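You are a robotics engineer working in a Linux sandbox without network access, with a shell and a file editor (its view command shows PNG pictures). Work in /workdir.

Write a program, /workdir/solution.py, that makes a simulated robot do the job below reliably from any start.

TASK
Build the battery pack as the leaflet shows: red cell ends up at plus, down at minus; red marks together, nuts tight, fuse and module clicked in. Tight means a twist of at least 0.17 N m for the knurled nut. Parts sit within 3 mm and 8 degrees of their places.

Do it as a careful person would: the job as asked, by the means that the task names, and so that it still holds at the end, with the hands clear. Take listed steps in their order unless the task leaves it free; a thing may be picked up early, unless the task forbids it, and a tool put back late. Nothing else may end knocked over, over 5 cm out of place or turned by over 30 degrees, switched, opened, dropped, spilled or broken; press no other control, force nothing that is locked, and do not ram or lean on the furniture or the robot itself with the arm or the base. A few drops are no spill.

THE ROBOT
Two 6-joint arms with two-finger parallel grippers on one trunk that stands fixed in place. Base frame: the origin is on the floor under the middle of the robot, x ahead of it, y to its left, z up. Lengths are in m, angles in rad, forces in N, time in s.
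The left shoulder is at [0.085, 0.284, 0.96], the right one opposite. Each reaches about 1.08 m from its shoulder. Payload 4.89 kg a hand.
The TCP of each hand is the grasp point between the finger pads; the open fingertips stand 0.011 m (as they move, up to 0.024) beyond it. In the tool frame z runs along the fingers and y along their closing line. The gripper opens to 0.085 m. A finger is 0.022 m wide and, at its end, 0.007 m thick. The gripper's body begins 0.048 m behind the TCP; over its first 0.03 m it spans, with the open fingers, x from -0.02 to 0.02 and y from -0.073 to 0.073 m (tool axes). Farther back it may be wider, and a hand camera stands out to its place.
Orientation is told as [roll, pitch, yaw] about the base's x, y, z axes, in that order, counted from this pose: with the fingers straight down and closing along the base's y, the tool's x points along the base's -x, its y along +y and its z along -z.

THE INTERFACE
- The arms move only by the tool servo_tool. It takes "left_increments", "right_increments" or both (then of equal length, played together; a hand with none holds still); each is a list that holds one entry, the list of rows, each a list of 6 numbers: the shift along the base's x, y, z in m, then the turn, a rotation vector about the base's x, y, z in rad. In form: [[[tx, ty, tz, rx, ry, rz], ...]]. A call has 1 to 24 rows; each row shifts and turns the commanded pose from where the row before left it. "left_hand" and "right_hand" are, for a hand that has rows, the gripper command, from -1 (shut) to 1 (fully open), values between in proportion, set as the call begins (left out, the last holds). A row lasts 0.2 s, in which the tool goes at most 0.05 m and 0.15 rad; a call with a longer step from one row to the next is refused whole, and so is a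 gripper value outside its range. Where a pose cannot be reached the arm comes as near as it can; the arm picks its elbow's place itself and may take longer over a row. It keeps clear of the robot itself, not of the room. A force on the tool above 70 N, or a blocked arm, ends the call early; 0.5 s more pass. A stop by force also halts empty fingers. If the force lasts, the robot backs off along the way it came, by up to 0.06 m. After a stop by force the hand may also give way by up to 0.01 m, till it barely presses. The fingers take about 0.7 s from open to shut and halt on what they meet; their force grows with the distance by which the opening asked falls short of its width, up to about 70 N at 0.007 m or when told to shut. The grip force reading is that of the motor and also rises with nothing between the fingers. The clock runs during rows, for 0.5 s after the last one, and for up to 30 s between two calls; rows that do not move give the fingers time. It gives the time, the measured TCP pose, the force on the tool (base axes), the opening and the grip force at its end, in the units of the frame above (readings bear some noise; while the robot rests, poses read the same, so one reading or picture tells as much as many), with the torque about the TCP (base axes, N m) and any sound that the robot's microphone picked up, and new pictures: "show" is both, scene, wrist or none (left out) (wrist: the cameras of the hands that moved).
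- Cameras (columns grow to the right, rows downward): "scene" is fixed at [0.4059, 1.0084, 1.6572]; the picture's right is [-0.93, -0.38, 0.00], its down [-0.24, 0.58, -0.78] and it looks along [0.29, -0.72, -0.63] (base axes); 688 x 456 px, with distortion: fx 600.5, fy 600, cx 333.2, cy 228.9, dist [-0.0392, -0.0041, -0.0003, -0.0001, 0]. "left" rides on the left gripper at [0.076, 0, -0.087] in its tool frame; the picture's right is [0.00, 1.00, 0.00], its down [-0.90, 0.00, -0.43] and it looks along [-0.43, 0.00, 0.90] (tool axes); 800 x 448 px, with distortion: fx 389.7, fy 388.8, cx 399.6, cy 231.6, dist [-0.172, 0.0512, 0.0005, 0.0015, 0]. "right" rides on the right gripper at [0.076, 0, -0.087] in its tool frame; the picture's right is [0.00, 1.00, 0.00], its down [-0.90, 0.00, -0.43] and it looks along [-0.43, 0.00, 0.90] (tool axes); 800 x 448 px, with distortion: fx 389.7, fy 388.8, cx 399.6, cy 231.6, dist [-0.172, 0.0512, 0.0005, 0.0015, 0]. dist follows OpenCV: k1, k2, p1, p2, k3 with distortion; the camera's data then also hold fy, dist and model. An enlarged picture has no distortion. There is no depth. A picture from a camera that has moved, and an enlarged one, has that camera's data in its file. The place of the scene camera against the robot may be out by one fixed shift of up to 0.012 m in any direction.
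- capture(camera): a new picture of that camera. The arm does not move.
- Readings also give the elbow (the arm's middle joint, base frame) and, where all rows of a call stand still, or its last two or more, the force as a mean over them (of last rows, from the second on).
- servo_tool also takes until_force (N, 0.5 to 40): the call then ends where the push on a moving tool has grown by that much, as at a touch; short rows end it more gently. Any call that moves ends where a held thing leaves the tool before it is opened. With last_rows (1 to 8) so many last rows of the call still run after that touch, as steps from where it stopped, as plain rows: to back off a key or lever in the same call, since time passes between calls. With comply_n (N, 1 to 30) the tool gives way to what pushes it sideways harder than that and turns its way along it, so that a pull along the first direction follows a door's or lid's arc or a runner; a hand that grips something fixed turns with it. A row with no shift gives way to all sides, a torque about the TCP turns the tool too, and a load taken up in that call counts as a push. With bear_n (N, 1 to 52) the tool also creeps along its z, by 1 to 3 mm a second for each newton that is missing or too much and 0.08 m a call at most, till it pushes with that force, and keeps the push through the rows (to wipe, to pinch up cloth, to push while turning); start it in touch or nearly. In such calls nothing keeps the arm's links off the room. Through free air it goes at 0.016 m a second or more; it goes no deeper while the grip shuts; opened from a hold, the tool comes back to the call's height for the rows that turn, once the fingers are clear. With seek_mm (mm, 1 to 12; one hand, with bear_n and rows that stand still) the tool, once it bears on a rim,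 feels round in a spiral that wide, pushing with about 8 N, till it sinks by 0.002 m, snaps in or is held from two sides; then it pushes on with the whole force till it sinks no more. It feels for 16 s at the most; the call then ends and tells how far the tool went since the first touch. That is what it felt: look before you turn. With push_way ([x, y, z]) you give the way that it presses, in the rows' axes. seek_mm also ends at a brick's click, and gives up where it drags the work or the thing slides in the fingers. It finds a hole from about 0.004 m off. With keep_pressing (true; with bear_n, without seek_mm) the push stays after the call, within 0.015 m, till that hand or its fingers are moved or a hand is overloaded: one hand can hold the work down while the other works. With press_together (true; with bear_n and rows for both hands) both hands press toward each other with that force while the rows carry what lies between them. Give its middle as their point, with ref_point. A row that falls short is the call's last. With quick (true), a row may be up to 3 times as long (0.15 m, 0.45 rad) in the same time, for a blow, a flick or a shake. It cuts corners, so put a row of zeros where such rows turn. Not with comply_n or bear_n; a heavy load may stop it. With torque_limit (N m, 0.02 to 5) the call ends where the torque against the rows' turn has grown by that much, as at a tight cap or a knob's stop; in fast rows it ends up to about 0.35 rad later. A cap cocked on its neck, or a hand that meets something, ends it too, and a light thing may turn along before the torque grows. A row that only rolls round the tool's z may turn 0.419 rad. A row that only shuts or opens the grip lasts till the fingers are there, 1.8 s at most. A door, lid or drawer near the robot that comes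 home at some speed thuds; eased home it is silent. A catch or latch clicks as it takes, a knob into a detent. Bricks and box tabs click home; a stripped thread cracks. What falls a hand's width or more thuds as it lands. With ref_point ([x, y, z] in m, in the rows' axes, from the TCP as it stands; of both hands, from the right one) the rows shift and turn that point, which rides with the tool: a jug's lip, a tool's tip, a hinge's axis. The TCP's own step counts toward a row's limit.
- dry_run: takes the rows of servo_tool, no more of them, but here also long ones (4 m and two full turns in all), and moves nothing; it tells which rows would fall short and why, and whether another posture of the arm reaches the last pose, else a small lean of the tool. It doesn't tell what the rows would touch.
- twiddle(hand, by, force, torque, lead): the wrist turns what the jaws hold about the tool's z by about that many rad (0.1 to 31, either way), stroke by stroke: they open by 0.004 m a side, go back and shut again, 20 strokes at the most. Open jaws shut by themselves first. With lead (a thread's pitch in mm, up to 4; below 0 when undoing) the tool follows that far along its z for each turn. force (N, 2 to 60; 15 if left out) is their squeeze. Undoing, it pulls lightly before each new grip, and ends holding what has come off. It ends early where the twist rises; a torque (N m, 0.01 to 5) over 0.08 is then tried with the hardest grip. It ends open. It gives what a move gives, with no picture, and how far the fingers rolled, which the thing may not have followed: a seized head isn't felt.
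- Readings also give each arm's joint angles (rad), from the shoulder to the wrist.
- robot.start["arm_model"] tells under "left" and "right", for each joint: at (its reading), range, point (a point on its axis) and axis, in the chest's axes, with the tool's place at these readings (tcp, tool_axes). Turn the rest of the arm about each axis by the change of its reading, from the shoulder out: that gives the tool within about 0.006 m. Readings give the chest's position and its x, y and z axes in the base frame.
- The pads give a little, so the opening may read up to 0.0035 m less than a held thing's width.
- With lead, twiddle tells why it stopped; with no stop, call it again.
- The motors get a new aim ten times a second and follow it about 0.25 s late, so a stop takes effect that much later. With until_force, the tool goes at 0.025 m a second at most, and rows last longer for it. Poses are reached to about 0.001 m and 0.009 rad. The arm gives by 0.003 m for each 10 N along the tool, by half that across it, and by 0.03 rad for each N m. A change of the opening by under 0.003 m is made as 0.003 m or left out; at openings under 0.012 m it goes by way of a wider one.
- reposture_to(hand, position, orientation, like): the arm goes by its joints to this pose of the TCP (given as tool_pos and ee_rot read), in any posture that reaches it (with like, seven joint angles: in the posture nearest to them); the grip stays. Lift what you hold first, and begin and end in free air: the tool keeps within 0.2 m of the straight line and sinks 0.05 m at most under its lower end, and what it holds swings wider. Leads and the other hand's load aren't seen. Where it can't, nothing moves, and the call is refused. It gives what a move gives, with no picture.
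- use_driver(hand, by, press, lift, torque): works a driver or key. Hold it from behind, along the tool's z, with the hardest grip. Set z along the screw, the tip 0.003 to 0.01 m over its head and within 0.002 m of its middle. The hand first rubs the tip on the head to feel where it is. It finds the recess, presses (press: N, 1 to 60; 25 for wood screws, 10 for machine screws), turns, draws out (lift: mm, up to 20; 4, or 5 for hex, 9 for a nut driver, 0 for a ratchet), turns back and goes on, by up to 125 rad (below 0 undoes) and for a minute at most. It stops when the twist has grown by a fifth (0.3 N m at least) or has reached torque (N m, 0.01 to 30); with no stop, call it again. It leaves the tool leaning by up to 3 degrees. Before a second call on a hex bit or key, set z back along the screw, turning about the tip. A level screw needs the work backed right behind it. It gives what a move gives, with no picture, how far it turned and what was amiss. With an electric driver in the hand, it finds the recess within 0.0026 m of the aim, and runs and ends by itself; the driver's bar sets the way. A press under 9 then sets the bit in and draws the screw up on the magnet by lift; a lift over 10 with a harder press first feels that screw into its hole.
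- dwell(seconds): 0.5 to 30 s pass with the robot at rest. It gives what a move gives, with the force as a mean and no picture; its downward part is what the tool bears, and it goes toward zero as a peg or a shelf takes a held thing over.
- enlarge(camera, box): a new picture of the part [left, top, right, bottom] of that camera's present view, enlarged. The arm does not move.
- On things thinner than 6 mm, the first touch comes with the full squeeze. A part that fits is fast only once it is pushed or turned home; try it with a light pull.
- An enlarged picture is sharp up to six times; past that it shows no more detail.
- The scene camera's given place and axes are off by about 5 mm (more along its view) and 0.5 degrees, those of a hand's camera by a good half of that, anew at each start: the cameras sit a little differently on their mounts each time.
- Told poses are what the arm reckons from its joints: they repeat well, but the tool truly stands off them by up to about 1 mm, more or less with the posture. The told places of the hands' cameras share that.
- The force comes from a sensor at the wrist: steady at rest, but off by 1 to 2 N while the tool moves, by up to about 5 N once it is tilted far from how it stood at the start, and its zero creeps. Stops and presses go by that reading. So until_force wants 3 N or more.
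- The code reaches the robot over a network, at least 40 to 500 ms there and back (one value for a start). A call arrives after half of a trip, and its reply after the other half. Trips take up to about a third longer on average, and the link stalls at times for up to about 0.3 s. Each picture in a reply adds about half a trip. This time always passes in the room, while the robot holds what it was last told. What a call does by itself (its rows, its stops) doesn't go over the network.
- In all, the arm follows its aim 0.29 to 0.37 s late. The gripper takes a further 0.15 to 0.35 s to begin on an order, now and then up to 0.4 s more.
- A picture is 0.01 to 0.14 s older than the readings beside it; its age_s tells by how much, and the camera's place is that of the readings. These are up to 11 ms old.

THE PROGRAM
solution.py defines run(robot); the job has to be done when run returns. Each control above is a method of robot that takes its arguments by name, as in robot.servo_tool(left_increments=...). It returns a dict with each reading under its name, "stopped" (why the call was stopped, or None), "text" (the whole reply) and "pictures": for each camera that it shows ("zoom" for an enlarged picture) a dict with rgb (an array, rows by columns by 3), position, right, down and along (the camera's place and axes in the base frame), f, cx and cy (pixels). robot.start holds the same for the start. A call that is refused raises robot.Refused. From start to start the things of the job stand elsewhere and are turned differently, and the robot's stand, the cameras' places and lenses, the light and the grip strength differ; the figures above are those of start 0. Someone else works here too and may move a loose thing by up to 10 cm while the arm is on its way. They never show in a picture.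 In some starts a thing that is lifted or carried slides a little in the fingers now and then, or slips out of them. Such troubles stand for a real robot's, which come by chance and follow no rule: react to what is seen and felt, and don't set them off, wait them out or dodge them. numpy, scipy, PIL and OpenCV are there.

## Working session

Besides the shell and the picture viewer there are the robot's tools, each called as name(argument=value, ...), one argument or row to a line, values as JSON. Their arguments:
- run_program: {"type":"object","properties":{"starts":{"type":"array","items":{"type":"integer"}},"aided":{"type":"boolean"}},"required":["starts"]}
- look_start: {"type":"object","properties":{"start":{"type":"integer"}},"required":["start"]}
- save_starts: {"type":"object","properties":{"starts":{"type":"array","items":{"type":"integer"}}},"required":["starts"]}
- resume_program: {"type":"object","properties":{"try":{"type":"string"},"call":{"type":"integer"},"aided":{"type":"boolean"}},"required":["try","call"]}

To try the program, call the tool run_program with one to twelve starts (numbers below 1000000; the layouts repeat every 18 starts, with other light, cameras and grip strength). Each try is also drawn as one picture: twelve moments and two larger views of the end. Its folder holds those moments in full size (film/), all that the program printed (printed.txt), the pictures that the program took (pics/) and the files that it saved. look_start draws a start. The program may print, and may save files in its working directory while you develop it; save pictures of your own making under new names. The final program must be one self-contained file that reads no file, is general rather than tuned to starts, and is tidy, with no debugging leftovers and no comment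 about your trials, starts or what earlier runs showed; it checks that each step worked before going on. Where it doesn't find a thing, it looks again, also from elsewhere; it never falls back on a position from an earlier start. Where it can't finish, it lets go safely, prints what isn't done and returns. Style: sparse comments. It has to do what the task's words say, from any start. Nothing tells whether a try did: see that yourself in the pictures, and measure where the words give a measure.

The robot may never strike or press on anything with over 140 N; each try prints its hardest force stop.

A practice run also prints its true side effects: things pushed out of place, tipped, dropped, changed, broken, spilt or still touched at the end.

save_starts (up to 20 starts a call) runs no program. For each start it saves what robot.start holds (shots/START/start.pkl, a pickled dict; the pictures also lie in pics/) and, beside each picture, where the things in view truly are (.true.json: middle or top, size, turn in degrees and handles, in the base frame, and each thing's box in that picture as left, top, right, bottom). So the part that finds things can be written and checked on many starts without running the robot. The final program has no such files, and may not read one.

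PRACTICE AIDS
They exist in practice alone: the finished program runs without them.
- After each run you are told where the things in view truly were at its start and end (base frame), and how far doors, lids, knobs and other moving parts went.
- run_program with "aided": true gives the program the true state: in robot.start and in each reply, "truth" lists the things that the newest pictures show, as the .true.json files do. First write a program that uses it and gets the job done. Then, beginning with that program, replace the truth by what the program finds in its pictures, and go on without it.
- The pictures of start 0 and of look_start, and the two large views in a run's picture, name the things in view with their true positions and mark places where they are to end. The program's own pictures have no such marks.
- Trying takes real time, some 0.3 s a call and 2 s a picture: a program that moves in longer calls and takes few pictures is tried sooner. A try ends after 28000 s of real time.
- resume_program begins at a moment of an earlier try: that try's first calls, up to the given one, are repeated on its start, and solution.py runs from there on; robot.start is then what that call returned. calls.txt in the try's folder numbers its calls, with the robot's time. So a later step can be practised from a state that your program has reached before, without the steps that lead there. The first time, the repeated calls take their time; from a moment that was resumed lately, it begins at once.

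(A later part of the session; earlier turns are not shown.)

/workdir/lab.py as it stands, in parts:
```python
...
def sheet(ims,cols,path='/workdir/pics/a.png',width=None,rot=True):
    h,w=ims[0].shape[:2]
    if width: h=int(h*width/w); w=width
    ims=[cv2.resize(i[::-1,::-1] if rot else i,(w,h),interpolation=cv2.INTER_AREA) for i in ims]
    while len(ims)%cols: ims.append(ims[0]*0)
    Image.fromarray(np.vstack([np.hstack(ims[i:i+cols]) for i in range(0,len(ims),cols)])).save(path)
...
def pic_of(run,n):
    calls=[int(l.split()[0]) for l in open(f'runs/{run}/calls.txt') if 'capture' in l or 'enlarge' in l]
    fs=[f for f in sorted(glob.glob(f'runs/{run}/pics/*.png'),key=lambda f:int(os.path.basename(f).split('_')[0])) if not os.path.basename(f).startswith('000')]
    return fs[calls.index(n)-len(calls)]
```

```bash
cd /workdir && cat lg.sh && wc -l src/*.py
```

```text
#!/bin/bash
# lg.sh RUN FROM TO : log lines of these calls; lg.sh RUN : events
d=$(ls -d /workdir/runs/$1 2>/dev/null || ls -d /workdir/runs/$1*); f=$d/notes.txt; [ -f $f ] || f=$d/printed.txt
if [ -z "$2" ]; then grep -E "TROUBLE|INJECTED|seek|on pack|shove|crack|thud" $f | sed -E 's/ +/ /g; s/; the commanded pose.*//; s/putting in the //; s/the (left|right) arm was stopped: stopped in//' | cut -c1-130
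else awk -v a=$2 -v b=$3 '{n=substr($1,2)+0} n>=a && n<=b' $f | sed -E 's/ +/ /g' | cut -c1-190; fi
   134 src/10_geometry.py
   174 src/20_parts.py
    99 src/25_holds.py
   180 src/30_vision.py
   377 src/35_find.py
   112 src/38_reach.py
   189 src/40_arm.py
   195 src/45_plan.py
   247 src/50_bench.py
   541 src/60_job.py
  2248 total
```

```bash
cd /workdir && ./lg.sh 052_start180 470 560
```

```text
[471 1092s] again [0.1 0.5 0.5] [ 0. -0.3 0.2] [80. 10. 20.]
[472 1097s] stroke [-0. 0.1 0.6] [-0.1 -0.5 0.6] [ 40. 20. -90.] 20.00 22.80 24.3 231.25 stopped in row 14 (left hand): the torque grew by the amount asked; the commanded pose is now the mea
[472 1097s] twist -110.00 231.25 22.80 24.3 [-0.1 -0.5 0.6]
[473 1099s] twist 100.00 225.63 22.80 61.5 [ 0.1 -0.1 0.8]
[474 1100s] twist 130.00 219.67 22.80 61.0 [ 0.2 -0.2 1.2]
[475 1102s] twist 150.00 216.66 22.80 61.3 [0. 0.7 1.2]
[476 1103s] twist 170.00 213.80 22.80 61.6 [0.1 0. 0.7]
[477 1104s] twist 170.00 210.82 22.80 61.4 [ 0.2 -0.4 0.6]
[478 1106s] twist 230.00 207.70 22.80 61.6 [0. 0.4 0.8]
[479 1107s] twist 210.00 204.89 22.80 61.5 [0. 0. 0.6]
[480 1108s] twist 250.00 201.58 22.50 60.8 [ 0.3 -0.4 0.8]
[481 1109s] twist 260.00 198.62 22.50 62.2 [0.7 0. 0.9]
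[482 1111s] released 0.00
[484 1113s] pack 0.95 [-0.5 0.1 0.2 -0.1 -0.1 1.3]
[484 1113s] seated 0.65 [ 0. -0. 1. 0.7 0.4 -0. ]
[484 1113s] CHECKPOINT nut at y 68
[484 1113s] plan nut at y -68 0.6470,0.0879,0.7514/41/178 1.82 ((right 0 37 0.30) (right 0 29 0.60)) False
[487 1123s] confirm nut 0.69 [ -1.2 0. -0. -0.4 -1.9 119.5]
[490 1131s] closed 21.90 64.1 [-1.3 1.3 -0.2]
[494 1141s] regard 0.69 [ -2. 1.9 1.1 -25.5 -138. -1.8]
[494 1141s] TROUBLE putting in the nut at y -68 the nut sits askew in the fingers
[501 1160s] board [-0.4 -0.3 0. 0. 0. 5.5]
[501 1160s] pack 0.96 [-0.4 -0.3 0.1 -0.1 -0. 2. ]
[501 1160s] seated 0.17 [ 0. 0. 4.1 -0.1 0.1 0. ]
[503 1165s] board [-1.2 -0.3 0. 0. 0. 4.3]
[503 1165s] pack 0.96 [-1.2 -0.3 0.1 0. -0. 1.2]
[503 1165s] seated 0.04 [-0. 0. 4.6 -0.5 -0.3 -0. ]
[506 1175s] board [-0.9 -0.9 0. 0. 0. 4.8]
[506 1175s] pack 0.96 [-0.9 -1. 0.2 0. 0. 2. ]
[506 1175s] seated 0.09 [-0. 0. 5.2 0. -0.1 0. ]
[508 1182s] board [-0.4 -0.2 0. 0. 0. 6.4]
[508 1182s] pack 0.97 [-0.3 -0.3 0. -0. -0.1 1.6]
[508 1182s] seated 0.08 [ 0. 0. 9.4 0. -0. -0. ]
[530 1218s] spot nut 0.74 0.7472,-0.3036,0.7545/3/-0
[530 1218s] survey ((fuse 0.7939,0.1835,0.7538/90/34) (module 0.6824,-0.0805,0.7544/91/37) (nut 0.7472,-0.3036,0.7545/3/-0))
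[530 1218s] plan nut at y -68 0.7472,-0.3036,0.7550/3/81 0.38 ((right 0 37 0.00) (right 0 29 0.60)) False
[532 1227s] confirm nut 0.66 [-0.6 0. 0. 0.8 -1.3 -0.3]
[535 1235s] closed 22.80 62.5 [ 0.1 -0.6 0.7]
[538 1241s] regard 0.86 [ -2.1 1.9 0.8 -26. -141.1 -1.8]
[538 1241s] TROUBLE putting in the nut at y -68 the nut sits askew in the fingers
[545 1259s] board [-0.4 -0.5 0. 0. 0. 6.3]
[545 1259s] pack 0.95 [-0.4 -0.5 0.1 -0. -0. 1.8]
[545 1259s] seated 0.21 [-0. 0. 4.4 -0.1 0.2 0. ]
[547 1265s] board [-1.1 -0.3 0. 0. 0. 4.6]
[547 1265s] pack 0.96 [-1.1 -0.3 0.1 0. -0. 1.4]
[547 1265s] seated 0.03 [-0. -0. 3.6 -0. -0. -0. ]
[550 1274s] board [-1. -0.8 0. 0. 0. 4.9]
[550 1274s] pack 0.96 [-1. -0.9 0.2 0. 0. 2.2]
[550 1274s] seated 0.09 [-0. -0. 5.6 0.1 -0. 0. ]
[553 1283s] board [-0.5 0.2 0. 0. 0. 6.6]
[553 1283s] pack 0.97 [-0.5 0.1 0. -0. -0.1 1.5]
[553 1283s] seated 0.10 [ 0. 0. 10. 0. -0.1 -0. ]
```

```bash
cd /workdir && ./lg.sh 052_start190 570 610; cat src/60_job.py
```

```text
[570 1227s] twist 160.00 221.55 22.80 38.6 [-0.2 0.9 0. ]
[571 1228s] twist 180.00 218.43 22.80 38.5 [ 0.6 0.5 -0.1]
[572 1229s] twist 180.00 215.65 22.80 38.6 [ 0.1 1.4 -0.6]
[573 1230s] twist 190.00 212.84 22.80 38.8 [ 0.3 0.5 -0.2]
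[574 1232s] twist 210.00 209.85 22.80 38.7 [ 0.9 0.8 -0.5]
[575 1233s] twist 250.00 206.75 22.80 38.7 [ 0.6 1.1 -0.1]
[576 1234s] twist 260.00 203.83 22.80 38.4 [0.6 0.9 0.3]
[577 1236s] released -10.00
[579 1238s] pack 0.98 [-0.9 -1. -0. 0. 0. -1.8]
[579 1238s] seated 0.62 [ 0. 0. 1.3 -0.4 -0. 0. ]
[579 1238s] CHECKPOINT nut at y -68
[579 1238s] TROUBLE putting in the fuse the fuse lies where no hand can take it
[602 1271s] survey ((fuse 0.6785,0.2720,0.7554/90/-124) (module 0.6785,-0.1236,0.7561/90/135))
[602 1271s] plan fuse 0.6785,0.2720,0.7554/90/-124 23.83 ((right 45 33 0.70) (right 45 43 0.00)) 0.7497,-0.1799,0.7551/90/-90
[604 1282s] confirm fuse 0.83 [-0.1 -0.2 -0. -1.8 -0.8 -2.7]
[607 1289s] closed 28.70 39.9 [0. 0.6 1.4]
[610 1295s] regard 0.97 [ 0.4 -0.4 -0. 0.6 7.3 0.4]


# ---------------------------------------------------------------- handling

Seat = namedtuple('Seat', 'label part pose rims short')
SQUEEZE, STROKES, ATTEMPTS = 8, 9, 10
SEATED, NUT_GRIP, OVER_PLATE = 2.2 * MM, 1.2 * MM, 16 * MM
NUT_TORQUE, SLIP_TORQUE, PLUG_FORCE = 0.25, 0.195, 50
LANDMARKS = {HOLDER: [HOLDER], SPACER: [HOLDER, CELL, SPACER], PLATE: [PLATE]}


def seats(plus_columns):
    """The leaflet's steps. rims: the heights over its seat at which a part must find its way in. short: how early it may be let go."""
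    def seat(label, part, x, y, z, rims, short, over=np.eye(4)):
        return Seat(label, part, shift(x * MM, y * MM, z * MM) @ over, np.array(rims) * MM, short * MM)

    cells = [seat(f'cell at x {x}, y {y}', CELL, x, y, 11, [24], 4, np.eye(4) if y in plus_columns else FLIPPED)
             for y in COLUMNS[::-1] for x in ROWS]
    return (cells + [seat(f'sleeve at y {y}', SLEEVE, 0, y, 13, [60], 40) for y in STUDS] + [seat('spacer', SPACER, 0, 0, 26, [34, 20], 15)]
            + [seat(f'guard at x {x}', GUARD, x, 0, 11, [24], 16) for x in SLOTS] + [seat('contact plate', PLATE, 0, 0, 46, [14], 0)]
            + [seat(f'nut at y {y}', NUT, 0, y, 57, [9], 9) for y in STUDS]
            + [seat('fuse', FUSE, 0, 21, 66, [12], 7), seat('module', MODULE, 0, -19, 66, [12], 7)])


class Job(Bench):
    clicked = visited = False
    fumbles = 0

    def endings(self, planner, seat):
        """The grabs that suit the seat. A nut is tipped a little where no upright hand reaches its stud."""
        goal = self.pack @ seat.pose
        if seat.part is not NUT:
            def blind(grab):
                return (goal @ grab.twin @ grab.hold.pose @ grab.arm.mount)[2, 2] > -0.45

            return {key: grab._replace(cost=grab.cost + BLIND_COST * blind(grab)) for key, grab in planner.grabs(goal, None, (3, 2), seat.short).items()}
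        outward = min((goal[:3, 3] - arm.base for arm in self.arms), key=np.linalg.norm)
        for tilt in (0, 3, 4.5, 6):
            tip = turn(unit(np.cross(outward, Z)), tilt)
            grabs = {key: grab._replace(twin=tip @ grab.twin) for key, grab in planner.grabs(goal @ tip, HOLDS[NUT][:2], (3, 2), seat.short).items()
                     if grab.arm.solve(raised(goal @ tip @ grab.twin @ grab.hold.pose, HOVER))[1] < 2}
            if grabs:
                break
        return grabs

    def choose(self, seat, things):
        """Of these loose parts the one that is easiest to bring to the seat, and the first leg of its way."""
        options = []
        for thing in things:
            thing.pose = raised(squared_up(thing.part, thing.pose), max(level_at(self.pack, thing.pose[:3, 3]) - thing.bottom, 0))
        for relaying, spare in ((False, False), (True, False), (True, True)):
            for thing in things:
                planner = Planner(seat.part, self.arms, self.pack, self.terrain(thing))
                short = max(seat.short * (distance(thing.pose, self.pack @ seat.pose) < 0.015), 1.2 * MM)
                start = planner.grabs(thing.as_gripped, HOLDS[seat.part] + SPARE_HOLDS[seat.part] * spare, (7, 3.5, 2)[:2 + spare], short)
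                end = self.endings(planner, seat) if start else {}
                leg = planner.relay(start, end, thing.pose[:3, 3]) if relaying and end else planner.link(start, end, None)
                if leg:
                    options.append((leg, thing, planner))
            if any(relaying or option[0].cost < BLIND_COST for option in options):
                return min(options, key=lambda option: option[0].cost)

    def close_on(self, arm, thing, hold):
        arm.set_opening(hold.width - SQUEEZE)
        note('closed', arm.opening, arm.read('grasp_force'), arm.read('force'))
        if not hold.width - 4.5 < arm.opening < hold.width + 2:
            raise Trouble(f'the fingers missed the {thing.part.name}')
        arm.held, arm.hold, arm.grasp = thing, hold, inverse(arm.pose) @ thing.pose
        arm.grasp = shift(y=(inverse(hold.pose) - arm.grasp)[1, 3]) @ arm.grasp

    def reach_for(self, thing, grab):
        """Brings the open fingers round a part; down to the ground for a lying guard."""
        arm, hold = grab.arm, grab.hold
        thing.pose = thing.pose @ grab.twin
        lift = self.lift_for(thing.as_gripped @ hold.pose, hand_cloud(OPEN, round(hold.width)), HOVER, thing)
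        self.go(arm, raised(thing.as_gripped @ hold.pose, lift))
        if not self.confirm(thing, arm.look()):
            raise Trouble(f'the {thing.part.name} is not where it was')
        tool = raised(thing.as_gripped @ hold.pose, grab.short)
        if thing.part is NUT:
            # A leaning pad covers little of a nut, so it reaches farther where there is room.
            farther = shift(*3.5 * MM * tool[:3, 2] * (1, 1, 0)) @ tool
            tool = farther if self.terrain(thing).rise(apply(farther, hand_cloud(grab.opening, round(hold.width))), TIGHT) < 0 else tool
        arm.line(raised(tool, lift - grab.short), 0.01, grab.opening)
        if arm.feel(raised(tool, -9 * MM * thing.flat)):
            note('touched', between(tool, arm.pose) / MM, arm.read('force'))
            if between(tool, arm.pose)[2] > 4 * MM:
                raise Trouble(f'the fingers met something on the way to the {thing.part.name}')
            arm.line(raised(arm.pose, 1.5 * MM))
            note('eased', between(tool, arm.pose) / MM, arm.read('force'))

    def pick(self, thing, grab):
        arm, hold = grab.arm, copy.copy(grab.hold)
        self.fumbles += 1
        self.reach_for(thing, grab)
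        if thing.flat:
            hold.width = np.ptp(apply(thing.pose, GUARD.cloud) @ arm.pose[:3, 1]) / MM
        self.close_on(arm, thing, hold)
        self.fumbles = 0
        arm.line(raised(arm.pose, self.lift_for(arm.pose, arm.cloud(), 0.02, thing)), 0.02)
        if thing.flat:
            self.regard(arm, arm.look(), cant=12)
            if abs(arm.grasp[1, 0]) > 0.25:
                raise Trouble('the guard hangs askew in the fingers')

    def regard(self, arm, view, others=(), cant=1.5):
        """Measures how the held part sits in the fingers, where it may have slid."""
        part, tool = arm.held.part, arm.pose
        if part is GUARD and abs(arm.grasp[1, 0]) > 0.9:
            pose, quality = edge_on(tool, arm.grasp, view)
        else:
            pose, quality = in_fingers(part, tool, arm.grasp, view, others, cant)
        note('  regard', quality, between(arm.grasp, inverse(tool) @ pose) / MM)
        if quality < 0.25:
            raise Trouble(f'the {part.name} is not in the fingers as it was')
        arm.grasp = inverse(tool) @ pose

    def hand_over(self, giver, taker, meeting):
        a, b, thing = giver.arm, taker.arm, giver.arm.held
        terrain = self.terrain()
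        if distance(a.pose, b.pose) > 0.2 and b.side * (b.pose - meeting.pose)[1, 3] < 0.22:
            self.park(b)
        a.travel(a.route(meeting.pose @ inverse(a.grasp), terrain, b))
        thing.pose = a.pose @ a.grasp @ meeting.twin
        b.travel(b.route(thing.pose @ taker.hold.pose @ shift(z=-0.06), terrain, a))
        others = [(finger_pieces(a.opening * MM), a.pose)]
        thing.pose, quality = fit(thing.part.pieces, thing.pose, [b.look()], (3, 3, 3, 3, 3, 3), 5 * MM, others=others)
        note('handover', round(quality, 2), between(a.pose @ a.grasp @ meeting.twin, thing.pose) / MM)
        if quality < 0.25:
            raise Trouble(f'the {thing.part.name} is not in the fingers as it was')
        tool = thing.pose @ taker.hold.pose
        b.line(tool @ shift(z=-0.06), 0.01, taker.hold.width + 2 * PASSING_GAP)
        if b.feel(tool) and distance(b.pose, tool) > 3 * MM:
            raise Trouble('the hands met')
        self.close_on(b, thing, taker.hold)
        a.held = None
        a.set_opening(giver.hold.width + 2 * PASSING_GAP)
        a.line(a.pose @ shift(z=-0.08))

    def landmark(self, pack):
        """What the pack is located by: the holder, or the parts that cover it. Gives its pieces, its place and the other parts."""
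        stack = [(HOLDER, np.eye(4)), *self.built]
        top, place = [entry for entry in stack if entry[0] in LANDMARKS][-1]
        pieces = [piece.moved(inverse(place) @ pose) for part, pose in stack if part in LANDMARKS[top] for piece in part.pieces]
        return pieces, place, [(part.pieces, pack @ pose) for part, pose in stack if part not in LANDMARKS[top]]

    def locate_pack(self, view, pack, others=()):
        """Where the pack is as this picture has it."""
        pieces, place, built = self.landmark(pack)
        others = [*others, *built]
        pose, quality = track(pieces, pack @ place, [view], (2, 2, 0.7, 0.1, 0.1, 0.3), others=others)
        note('pack', round(quality, 2), between(self.pack @ place, pose) / MM)
        count = quality * len(outline(pieces, pose, view, others)[0])
        return pose @ inverse(place) if quality > 0.55 and count > 50 or quality > 0.4 and count > 200 else pack

    def check_board(self, view):
        """The board slides easily, and takes the pack and the loose parts along."""
        pieces, place, _ = self.landmark(self.pack)
        pose = slid_to(pieces, self.pack @ place, view)
        note('board', between(self.pack @ place, pose) / MM)
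        if distance(self.pack @ place, pose) > 4 * MM:
            self.pack = levelled(pose @ inverse(place))
            raise Trouble('the board has slid')

    def regard_aside(self, arm, pack):
        """A hand's own camera cannot tell a slide along its line of sight, so the other hand measures how the part hangs over the pack."""
        view, part, held = self.side_view(arm), arm.held.part, arm.pose @ arm.grasp
        if view:
            view.pose = pack @ inverse(self.locate_pack(view, pack, [(part.pieces, held)])) @ view.pose
            pose, quality = between_pads(part.pieces[:1] if part is GUARD else part.pieces, held, arm.pose[:3, :3], view, self.fixed())
            note('  aside', quality, between(held, pose) / MM)
            if quality > 0.4:
                arm.grasp = inverse(arm.pose) @ pose

    def take_aim(self, grab, seat, pack):
        """Measures the held part and the pack in one picture. Gives the pack's pose."""
        arm, view = grab.arm, grab.arm.look()
        self.regard(arm, view, self.fixed())
        if seat.part is NUT:
            square = inverse(grab.hold.pose)
            if angle(arm.grasp[:3, 2], square[:3, 2]) > 6:
                raise Trouble('the nut sits askew in the fingers')
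            arm.grasp = shift(*(arm.grasp - square)[:3, 3]) @ square
        return self.locate_pack(view, pack, [(seat.part.pieces, arm.pose @ arm.grasp)])

    def align(self, grab, seat):
        """Brings the held part just over its seat; a guard comes down wide of the spacer. Gives the tool's pose with the part home."""
        def home():
            return pack @ seat.pose @ grab.twin @ inverse(arm.grasp)

        arm, pack, low = grab.arm, self.pack, seat.rims[0] + 4 * MM
        wide = shift(*pack[:3, 0] * np.sign(seat.pose[0, 3]) * 2.5 * MM * (seat.part is GUARD))
        lift = self.lift_for(home(), np.vstack([arm.cloud(), hand_cloud(OPEN, round(grab.hold.width))]), HOVER, arm.held)
        self.go(arm, raised(home(), lift))
        pack = self.take_aim(grab, seat, pack)
        if seat.part is GUARD:
            self.regard_aside(arm, pack)
        arm.settle(raised(wide @ home(), lift))
        if arm.feel(raised(wide @ home(), low)):
            raise Trouble(f'the {seat.part.name} met something on its way down')
        pack = self.take_aim(grab, seat, pack)
        if seat.part in PLUGS:
            self.regard_aside(arm, pack)
        arm.settle(raised(home(), low))
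        note('aligned', between(arm.pose, raised(home(), low)) / MM)
        return home()

    def sink(self, arm, home, seat, depth):
        """Lowers the held part till it is this far from home, feeling for the way in wherever it bears on a rim."""
        past_rims = seat.rims[-1] - 5 * MM
        for _ in range(3):
            arm.feel(raised(arm.aim, depth - between(home, arm.pose)[2] - 3.5 * MM * (not depth)), 10, step=0.004)
            note('sunk', depth / MM, between(home, arm.pose) / MM, arm.read('force'), arm.read('torque') * 10)
            height = before = between(home, arm.pose)[2]
            if height > depth + 2.5 * MM:
                height = between(home, arm.push(10, comply_n=2)[0])[2]
            if height > max(before - 2 * MM, depth + 2.5 * MM, past_rims):
                height = between(home, arm.push(8, seek_mm=3)[0])[2]
                note('seek', between(home, arm.pose) / MM)
            if height < max(depth + 2.5 * MM, min(depth + 6 * MM, past_rims)):
                return
            if height > before - 2 * MM:
                break
        raise Trouble(f'the {arm.held.part.name} does not go in')

    def release(self, arm, opening):
        thing = arm.held
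        thing.pose, arm.held = arm.pose @ arm.grasp, None
        arm.set_opening(opening)
        arm.line(raised(arm.pose, self.lift_for(arm.pose, hand_cloud(OPEN, round(opening)), 0.04, None)), 0.02)

    def sighting(self, seat, view):
        """The pose of the part on or over its seat, in the pack's frame; None if the picture does not show it there."""
        part, views = seat.part, [view]
        pack = self.locate_pack(view, self.pack, [(part.pieces, self.pack @ seat.pose)])
        others = [(HOLDER.pieces, pack)] + [(built.pieces, pack @ pose) for built, pose in self.built]
        offsets = np.arange(-1.2 * MM, seat.rims[0] + 3 * MM, 0.4 * MM)[:, None] * Z
        pose = scan(part.pieces, pack @ seat.pose, views, offsets, others)[1]
        guesses = [pose, pose @ FLIPPED] if part is CELL else [pose]
        fits = [fit(part.pieces, guess, views, (0.5, 0.5, 3, 2, 2, 1), 1.5 * MM, others=others) for guess in guesses]
        worth, pose = max(((likeness(part, *entry, views, others), entry[0]) for entry in fits), key=lambda entry: entry[0])
< truncated 20 characters >', round(worth, 2), between(pack @ seat.pose, pose) / MM)
        return inverse(pack) @ pose if worth > (0.35 if part.probes else 0.25) else None

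    def inspect(self, seat):
        """Like sighting, from other sides."""
        looming = Thing(seat.part, raised(self.pack @ seat.pose, seat.rims[0]))
        self.loose.append(looming)
        try:
            for view in self.close_ups(apply(self.pack, seat.pose[:3, 3]) + 0.02 * Z, 0.09, 4, looming):
                self.check_board(view)
                if (pose := self.sighting(seat, view)) is not None:
                    return pose
        finally:
            self.loose.remove(looming)

    def press(self, seat, force):
        """Presses a part down with the shut fingertips. Gives how far above its seat it stays."""
        top = apply(self.pack, np.r_[seat.pose[:2, 3], apply(seat.pose, seat.part.cloud)[:, 2].max()])
        stands = []
        for arm, yaw, lean in itertools.product(self.arms, range(0, 360, 90), (0, 8, -8, 16, -16)):
            tool = pointing(top, yaw, lean) @ shift(-8 * MM * np.sign(lean), 0, -fingertip(0))
            stands.append((arm.solve(raised(tool, HOVER))[1] + abs(lean) / 8 + 5 * distance(arm.pose, tool)
                           + np.linalg.norm(between(arm.pose, tool)[3:]) / 10, arm, tool))
        _, arm, tool = min(stands, key=lambda stand: stand[0])
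        self.go(arm, raised(tool, HOVER))
        arm.set_opening(0)
        arm.feel(raised(tool, -3 * MM), 5)
        note('press touch', between(tool, arm.pose) / MM, arm.read('force'))
        loaded, _ = arm.push(force, 2 + force // 5, comply_n=2)
        note('pressed', between(tool, loaded) / MM)
        arm.line(raised(tool, HOVER), 0.02)
        return between(tool, loaded)[2]

    def start_thread(self, arm):
        """Presses the held nut onto its stud and gives it a first turn about its own axis."""
        arm.feel(raised(arm.aim, -6 * MM), 4, step=0.003)
        arm.line(raised(arm.pose, -1.5 * MM))
        arm.held = None
        arm.roll(1, None, 8, shift(*arm.grasp[:2, 3]), torque_limit=0.1)
        note('first stroke', arm.grasp[:3, 3] / MM, arm.read('force'), arm.read('torque') * 1000, arm.opening)

    def draw_tight(self, arm, width, idle):
        """Turns the gripped nut on in small steps. True once the wrist feels the full twist; a weak grip slips, so less will do if felt thrice."""
        twists = [0, 0]
        for _ in range(30):
            twists.append(arm.read('torque')[2] - idle)
            note('  twist', twists[-1] * 1000, arm.roll_left(arm.pose, 1), arm.opening, arm.read('grasp_force'), arm.read('force'))
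            if twists[-1] > NUT_TORQUE or arm.roll_left(arm.aim, 1) < 3:
                break
            arm.play([arm.aim, arm.aim @ turn(Z, 6 if twists[-1] < NUT_TORQUE / 2 else 3)], width - SQUEEZE)
        return arm.opening > width - 2 and (twists[-1] > NUT_TORQUE or sorted(twists)[-3] > SLIP_TORQUE)

    def regrip(self, arm, grip, opening):
        """Brings the open fingers round the nut for a new stroke. They roll back above the parts that stand beside it."""
        height = between(grip, arm.aim)[2]
        arm.set_opening(opening)
        arm.line(raised(arm.aim, max(OVER_PLATE - height, 0)))
        arm.roll(-1)
        arm.settle(raised(grip, max(OVER_PLATE, height)))
        if arm.feel(grip):
            raise Trouble('the fingers met something on the way to the nut')
        note('again', between(grip, arm.pose)[:3] / MM, arm.read('force'), arm.read('torque') * 1000)

    def screw_down(self, arm, grip, hold, fresh):
        """Turns the nut till it is tight. One that never bites and comes off at a light pull lies on its wrong face."""
        width = hold.width
        for stroke in range(STROKES):
            self.regrip(arm, grip, width + 5)
            idle = arm.read('torque')[2]
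            squeeze, step = (3, 23) if fresh and stroke < 5 else (4, 8)
            met = arm.roll(1, width - squeeze, step, torque_limit=0.1)
            note('stroke', between(grip, arm.pose)[:3] / MM, arm.read('force'), arm.read('torque') * 1000, idle * 1000, arm.opening, arm.read('grasp_force'), arm.roll_left(arm.pose, 1), met)
            if arm.opening < width - 2:
                self.visited = fresh
                raise Trouble('the nut is not on its stud')
            if met and self.draw_tight(arm, width, idle):
                arm.set_opening(width + 5)
                note('released', (arm.read('torque')[2] - idle) * 1000)
                return arm.line(raised(arm.pose, HOVER), 0.02)
        hold = mirrored(hold)
        nut = Thing(NUT, raised(arm.pose @ inverse(hold.pose), -NUT_GRIP))
        self.close_on(arm, nut, hold)
        if arm.feel(raised(arm.pose, 0.025), 5, step=0.002):
            arm.held = None
            raise Trouble('the nut does not come tight')
        self.loose.append(nut)
        raise Trouble('the nut does not bite and is to be turned over')

    def wound_back(self, grab, seat):
        """The same grab on a nut, with the wrist rolled back for a full stroke."""
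        wound = turn(Z, -grab.arm.roll_left(self.pack @ seat.pose @ grab.twin @ grab.hold.pose, -1))
        return grab._replace(twin=grab.twin @ grab.hold.pose @ wound @ inverse(grab.hold.pose))

    def retighten(self, seat):
        grabs = self.endings(Planner(NUT, self.arms, self.pack, Terrain(self.pack, self.fixed())), seat)
        if not grabs:
            raise Trouble('the nut is out of reach')
        grab = self.wound_back(min(grabs.values(), key=lambda grab: grab.cost), seat)
        arm, place = grab.arm, raised(seat.pose, NUT_GRIP) @ grab.twin @ grab.hold.pose
        self.go(arm, raised(self.pack @ place, HOVER - NUT_GRIP))
        grip = self.locate_pack(arm.look(), self.pack) @ place
        self.screw_down(arm, grip, grab.hold, False)

    def install(self, grab, seat):
        arm, thing, width = grab.arm, grab.arm.held, grab.hold.width
        if seat.part is NUT:
            grab = self.wound_back(grab, seat)
        self.visited = True
        home = self.align(grab, seat)
        if seat.part is NUT:
            self.sink(arm, home, seat, 5.3 * MM)
            grip = raised(home @ arm.grasp @ grab.hold.pose, NUT_GRIP)
            self.start_thread(arm)
            self.screw_down(arm, grip, grab.hold, True)
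        elif seat.part in PLUGS:
            self.sink(arm, home, seat, 7.5 * MM)
            loaded, heard = arm.push(PLUG_FORCE, 12, comply_n=3)
            note('plugged', between(home, loaded) / MM, heard)
            if between(home, loaded)[2] > 5 * MM and not heard:
                raise Trouble(f'the {seat.part.name} does not go in')
            self.clicked = bool(heard)
            self.release(arm, width + 4)
        else:
            self.sink(arm, home, seat, grab.short)
            self.release(arm, grab.opening)
        self.loose.remove(thing)
        return arm

    def set_down(self, grab, goal):
        arm, thing = grab.arm, grab.arm.held
        tool = goal @ grab.twin @ inverse(arm.grasp)
        lift = self.lift_for(tool, np.vstack([arm.cloud(), hand_cloud(OPEN, round(grab.hold.width))]), HOVER, thing)
        self.go(arm, raised(tool, lift))
        self.regard(arm, arm.look())
        tool = goal @ grab.twin @ inverse(arm.grasp)
        arm.line(raised(tool, lift))
        arm.feel(raised(tool, -3 * MM))
        note('set down', between(tool, arm.pose) / MM)
        if between(tool, arm.pose)[2] > 7.5 * MM:
            raise Trouble(f'the {thing.part.name} met something on its way down')
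        self.release(arm, grab.opening)
        if not self.confirm(thing, arm.look()):
            raise Trouble(f'the {thing.part.name} did not stay where it was put')

    def push_clear(self, things):
        """Pushes one of these parts to where the fingers can get hold of it."""
        shoves = [(shove, thing) for thing in things if (shove := Planner(thing.part, self.arms, self.pack, self.terrain(thing)).shove(thing))]
        if not shoves:
            raise Trouble(f'the {things[0].part.name} lies where no hand can take it')
        (_, arm, bearing, start, end), thing = min(shoves, key=lambda entry: entry[0].cost)
        note('shove', show(thing.pose), arm.name, show(start), show(end))
        self.go(arm, raised(start, self.lift_for(start, hand_cloud(OPEN, 0), HOVER, None)))
        arm.set_opening(0)
        touched = arm.feel(raised(start, -5 * MM))
        height = (between(start, arm.pose)[2] + 1.5 * MM) * touched
        if height > 3.5 * MM:
            arm.mishaps[bearing] += 1
            raise Trouble(f'the fingers met something on the way to the {thing.part.name}')
        arm.line(raised(start, height))
        arm.mishaps[bearing] += arm.feel(raised(end, height), 6)
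        note('shoved', between(end, arm.pose) / MM, arm.read('force'))
        arm.line(shift(*3 * MM * unit(between(end, start)[:3])) @ arm.pose)
        arm.line(raised(arm.pose, self.lift_for(arm.pose, hand_cloud(OPEN, 0), HOVER, None)), 0.02)

    def bring(self, seat, things):
        """Takes one of these parts to the seat, setting it down on the way if need be. Gives the arm that did so."""
        for _ in range(8):
            if not things:
                raise Trouble(f'no {seat.part.name} was found')
            choice = self.choose(seat, things) if self.fumbles < 4 else None
            if choice is None:
                self.fumbles = 0
                self.push_clear(things)
                self.survey(lost=seat.part)
                things = self.lying(seat.part)
                continue
            leg, thing, planner = choice
            note('plan', seat.label, show(thing.pose), round(leg.cost, 2), [(g.arm.name, g.hold.lean, g.opening, round(g.short / MM, 1)) for g in leg.grabs],
                 leg.goal is not None and show(leg.goal))
            try:
                self.pick(thing, leg.grabs[0])
                for giver, taker in zip(leg.grabs, leg.grabs[1:]):
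                    if giver.arm is not taker.arm:
                        self.hand_over(giver, taker, planner.meeting(giver, taker))
                if leg.goal is None:
                    return self.install(leg.grabs[-1], seat)
                self.set_down(leg.grabs[-1], leg.goal)
            except Trouble:
                for arm in self.arms:
                    arm.mishaps.update({grab.hold for grab in leg.grabs if grab.arm is arm})
                raise
            things = [thing]
        raise Trouble(f'the {seat.part.name} cannot be turned the right way')

    def back_off(self, arm):
        if distance(arm.pose, self.other(arm).pose) < 0.07 and arm.held is None:
            arm.line(arm.pose @ shift(z=-0.08))
        else:
            self.rise(arm)

    def put_aside(self, arm):
        """Sets what the hand holds on an open stretch of the mat."""
        terrain, other = Terrain(self.pack, self.things()), self.other(arm)
        self.park(other)
        for _, tool in sorted(Planner(arm.held.part, [arm], self.pack, terrain).unloadings(arm), key=lambda way: way[0])[:20]:
            over = raised(tool, self.lift_for(tool, arm.cloud(), 0.03, None))
            poses = arm.route(over, terrain, other) if np.isfinite(arm.solve(over)[1]) else None
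            if poses is not None:
                arm.travel(poses)
                arm.feel(raised(tool, -0.015))
                return self.release(arm, arm.hold.width + 14)
        raise Trouble(f'there is no room for the {arm.held.part.name}')

    def let_go(self):
        """Empties both hands safely, wherever they were stopped."""
        for arm in self.arms:
            if arm.held and (arm.opening < max(arm.hold.width - 4.5, 1) or arm.held is self.other(arm).held):
                arm.held = None
        for arm in sorted(self.arms, key=lambda arm: arm.held is not None):
            if arm.held is None and arm.opening < OPEN - 3:
                arm.set_opening(arm.opening + 6)
            self.back_off(arm)
            if arm.held:
                self.put_aside(arm)

    def is_home(self, seat, pose):
        """Whether the part seen at this pose sits as it should, after a press if it stands high or cannot be judged by eye."""
        if pose[2, 2] * seat.pose[2, 2] < 0:
            return False
        height = pose[2, 3] - seat.pose[2, 3]
        unsure = seat.part is GUARD or seat.part in PLUGS and not self.clicked
        if seat.part not in PLAIN and (unsure or height > SEATED):
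            height = self.press(seat, PLUG_FORCE if seat.part in PLUGS else 12)
        # A sleeve's play on its stud looks like height.
        return height < SEATED * (2 if seat.part is SLEEVE else 1)

    def attempt(self, seat, again):
        strays = []
        if again:
            self.let_go()
            self.surveyed = self.clicked = False
            pose = self.inspect(seat) if self.visited else None
            if pose is not None and seat.part is NUT:
                self.retighten(seat)
                pose = self.inspect(seat)
            if pose is not None and self.is_home(seat, pose):
                return
            strays = [] if pose is None else [Thing(seat.part, self.pack @ pose)]
        if not self.surveyed:
            self.survey(strays, seat.part if again else None)
        arm = self.bring(seat, strays or self.lying(seat.part))
        pose = self.sighting(seat, arm.look())
        if pose is None:
            pose = self.inspect(seat)
        if pose is None or not self.is_home(seat, pose):
            raise Trouble(f'the {seat.part.name} does not sit in its place')

    def achieve(self, seat):
        self.visited = False
        for arm in self.arms:
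            arm.mishaps.clear()
        persist(f'putting in the {seat.label}', ATTEMPTS, lambda again: self.attempt(seat, again))
        self.built.append((seat.part, seat.pose))

    def prepare(self):
        for arm in self.arms:
            if arm.opening < OPEN - 3:
                arm.set_opening(OPEN)
        self.find_holder()
        for arm in self.arms:
            self.calibrate(arm)

    def withdraw(self):
        self.let_go()
        for arm in self.arms:
            self.park(arm)


def persist(label, attempts, step):
    for count in range(attempts):
        try:
            return step(count > 0)
        except Trouble as trouble:
            print(f'While {label}: {trouble}.')
    raise Trouble(f'Gave up {label}.')


def run(robot):
    job = Job(robot)
    try:
        try:
            persist('finding the holder', 3, lambda again: job.prepare())
            for seat in seats(job.plus_columns):
                job.achieve(seat)
        finally:
            persist('clearing the hands', 3, lambda again: job.withdraw())
    except Trouble as trouble:
        print(trouble)
    undone = [seat.label for seat in seats(job.plus_columns)[len(job.built):]]
    print('Not done: ' + '; '.join(undone) + '.' if undone else 'The battery pack is built.')
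```

```bash
cd /workdir && ./lg.sh 052_start180 575 600; cat t47.py; sed -n '490,495p;535,539p' runs/052_start180/calls.txt | cut -c1-200; cat src/35_find.py | sed -n '1,400p' | grep -n "def " 
```

```text
[575 1320s] spot nut 0.71 0.7471,-0.3030,0.7543/1/-0
[575 1320s] survey ((fuse 0.7940,0.1835,0.7541/90/35) (module 0.6823,-0.0803,0.7544/90/37) (nut 0.7471,-0.3030,0.7543/1/-0))
[575 1320s] plan nut at y -68 0.7471,-0.3030,0.7547/0/0 0.34 ((right 0 37 0.00) (right 0 29 0.60)) False
[577 1329s] confirm nut 0.58 [ 0.1 -0. 0. 0.8 -2.1 -0.2]
[580 1337s] closed 22.80 63.8 [ 0.2 -0.3 1.1]
[583 1344s] regard 0.74 [ -0.4 1.5 -0.1 -25.7 -0.7 -0. ]
[583 1344s] pack 0.97 [-1.3 -0.5 0.1 0.1 -0. 2.2]
[588 1353s] regard 0.83 [ 0.1 -0.1 -0.3 0. -79.9 0. ]
[588 1353s] pack 0.97 [-1.3 -0.6 0.2 0.1 -0. 3.4]
[589 1356s] aligned [ 0.2 -0.2 -0.7 -2.1 -4.9 0.2]
[590 1358s] sunk 5.30 [ 0.1 -0. 5.5 2.1 4.9 -0.2] [ 0.4 -1. 1.2] [0.1 1.4 0. ]
[594 1371s] first stroke [-0. 1.4 20.2] [10.6 4.9 0.9] [-180. -190. 10.] 22.80
from lab import *
run=sys.argv[1]; ims=[]
for n in sys.argv[2:]:
    im=np.array(Image.open(pic_of(run,int(n))).convert('RGB')); ims.append(im)
sheet(ims,2,width=800)
490 1131.4 s servo_tool
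491 1133.0 s servo_tool
492 1139.0 s servo_tool
493 1140.9 s servo_tool
494 1141.2 s capture
495 1148.5 s servo_tool
535 1235.4 s servo_tool
536 1236.9 s servo_tool
537 1240.8 s servo_tool
538 1241.1 s capture
539 1248.2 s servo_tool
9:def ramp(values, middle, width):
13:def colour_map(view, colour):
33:def colour_at(view, colour, pixels):
39:def uncovered(view, things, margin=3):
51:def level_at(pack, point):
60:    def __init__(self, views, ground, step, known=()):
67:    def over(cls, views, pack, xs, ys, step, known=()):
73:    def sights(self, height):
85:    def blend(self, height, read, least_weight):
93:    def layer(self, colour, height):
99:    def proposals(self, part, count):
127:    def oddities(self, count):
144:def best_views(views, point, count, others=()):
150:def coloured(part, pose, views, others=()):
162:def nearby(things, point, reach=0.16):
166:def likeness(part, pose, quality, views, others):
170:def search(part, guess, views, rises, others):
172:    def shown(pose):
175:    def support(fits):
192:def tipped(part, worth, pose, views, others):
207:def is_known(part, pose, known):
211:def recognise(part, survey, count, known=()):
230:def overlap(part, pose, other, other_pose, depth=1.2 * MM):
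237:def edge_field(view, point):
249:def scan(pieces, guess, views, offsets, others=()):
262:def colourless(part, pose, views):
267:def identify(ground, views, others=(), parts=PLAIN):
284:def track(pieces, guess, views, spread, axes=np.eye(3), others=()):
290:def slid_to(pieces, guess, view):
300:def in_fingers(part, tool, grasp, view, others=(), cant=1.5):
313:def edge_on(tool, grasp, view):
320:def between_pads(pieces, guess, axes, view, others):
328:def calibrate(views, pack, opening):
336:    def unpack(s):
348:        def errors(s):
359:def best_calibration(views, pack, opening):
370:def plus_marks(pack, views):
372:    def bar(y):
```

```bash
cd /workdir && sed -n 280,326p src/35_find.py; sed -n '/^def fit/,/^def /p' src/30_vision.py; python3 - <<'E'
from lab import *
ims=[]
for n in (494,538,583,588):
    im=np.array(Image.open(pic_of('052_start180',n)).convert('RGB')); print(im.shape)
    ims.append(np.array(Image.fromarray(im[150:350,300:500]).resize((600,600),Image.LANCZOS)))
sheet(ims,2,width=600)
E
```

```text
                tried.append((np.sqrt(quality * edges) * min(1.4 * colourless(part, pose, views), 1), part, pose))
    return max(tried, key=lambda entry: entry[0])


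def track(pieces, guess, views, spread, axes=np.eye(3), others=()):
    """Like fit, after a search along the first two axes, as wide as one and a half times their spread."""
    offsets = np.array(grid_of(*[np.linspace(-1.5, 1.5, 2 * int(min(4 * s, 12)) + 1) * s * MM for s in spread[:2]], [0])) @ axes.T
    return fit(pieces, scan(pieces, guess, views, offsets, others)[1], views, spread, 1.8 * MM, axes, others)


def slid_to(pieces, guess, view):
    """Where a thing stands that may have slid some centimetres on the level; the guess, unless the picture is clear about it."""
    stands = np.array(grid_of(range(-48, 49, 16), range(-48, 49, 16), [0])) * MM
    offsets = np.array(grid_of(range(-8, 9), range(-8, 9), [0])) * MM
    scanned = sorted((scan(pieces, shift(*stand) @ guess, [view], offsets) for stand in stands), key=lambda entry: -entry[0])
    steady, *moved = (fit(pieces, start, [view], (3, 3, 0, 0, 0, 3)) for start in [guess, *(pose for _, pose in scanned[:4])])
    pose, quality = max((steady[0], steady[1] + 0.15), *moved, key=lambda entry: entry[1])
    return pose if quality > 0.5 else guess


def in_fingers(part, tool, grasp, view, others=(), cant=1.5):
    """The pose of a held part, which may have slid, swung or canted between the pads, and the quality of that fit."""
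    axes, spread = tool[:3, :3], (1.5, 0.6, 1.5, 1.5, 2, 1)
    tries = [track(part.pieces, tool @ turn(X, a) @ grasp, [view], (0.8, *spread[1:]), axes, others) for a in np.arange(-cant, cant + 1, 1.5)]
    steady, quality = max(tries, key=lambda entry: entry[1] - 4.5 / cant * np.linalg.norm(between(tool @ grasp, entry[0])[3:]))
    offsets = np.array(grid_of(np.arange(-10, 10.1, 0.4), (-0.4, 0, 0.4), [0])) * MM @ axes.T
    guesses = [scan(part.pieces, tool @ shift(z=slid * MM) @ turn(Y, tilt) @ inverse(tool) @ steady, [view], offsets, others)
               for slid in np.arange(-3, 10, 1.5) for tilt in (-25, -18, -12, -8, -4.5, -2, 0, 2, 4.5, 8, 12, 18, 25)]
    fits = [fit(part.pieces, guess, [view], spread, 1.5 * MM, axes, others) for _, guess in sorted(guesses, key=lambda entry: -entry[0])[:8]]
    slid = max(fits, key=lambda entry: entry[1] - 8 * distance(entry[0], steady))
    return slid if slid[1] > quality + 0.12 else (steady, quality)


def edge_on(tool, grasp, view):
    """Like in_fingers for a guard held by its faces. Its own hand's camera cannot tell a slide in its plane."""
    normal = Y * np.sign(grasp[1, 0])
    square = frame(grasp[:3, 3] * (1, 0, 1), normal, np.cross(normal, grasp[:3, 1]))
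    return track(GUARD.pieces[:1], tool @ square, [view], (0, 1.2, 0, 0.5, 0, 0.5), tool[:3, :3])


def between_pads(pieces, guess, axes, view, others):
    """The pose of a held part that may have slid or swung in the plane of the pads, and the quality of that fit."""
    offsets = np.array(grid_of(np.arange(-14, 14.1, 0.7), [0], np.arange(-14, 14.1, 0.7))) * MM @ axes.T
    guesses = [scan(pieces, nudge(guess, np.r_[0, 0, 0, swing * axes[:, 1]]), [view], offsets, others) for swing in np.radians(np.arange(-15, 15.1, 1.5))]
    starts = [guess] + [pose for _, pose in sorted(guesses, key=lambda entry: -entry[0])[:3]]
    return max((fit(pieces, start, [view], (3, 0.2, 3, 0.2, 3, 0.2), 2 * MM, axes, others) for start in starts), key=lambda entry: entry[1])

def fit(pieces, guess, views, spread, reach=4 * MM, axes=np.eye(3), others=()):
    """Refines a pose on the pictures' edges. spread: its doubt along and about the axes (mm, degrees).

    Gives the pose and the share of the contour that the pictures bear out."""
    basis = np.kron(np.eye(2), axes) * np.r_[np.array(spread[:3]) * MM, np.radians(spread[3:])]
    state = np.zeros(6)
    fine = max((0.3 if len(views) == 1 else 0.5) * MM, 0.8 * np.mean([view.pixel_size(guess[:3, 3]) for view in views]))
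    for width in np.geomspace(max(reach, 2 * fine), 2 * fine, 5):
        pose = nudge(guess, basis @ state)
        found = [match(pieces, pose, view, width, others) for view in views]
        weight = np.concatenate([f[3] for f in found])
        if weight.sum() < 6:
            return guess, 0.0

        def errors(s):
            moved = nudge(guess, basis @ s)
            return np.concatenate([misses(moved, view, f) for view, f in zip(views, found)])

        state = improved(errors, weight, state, np.geomspace(0.6 * width, max(0.15 * width, fine / 2), 6), 4 * fine)
    return nudge(guess, basis @ state), float(np.mean(weight * (np.abs(errors(state)) < fine * 1.3)))
(448, 800, 3)
(448, 800, 3)
(448, 800, 3)
(448, 800, 3)
```

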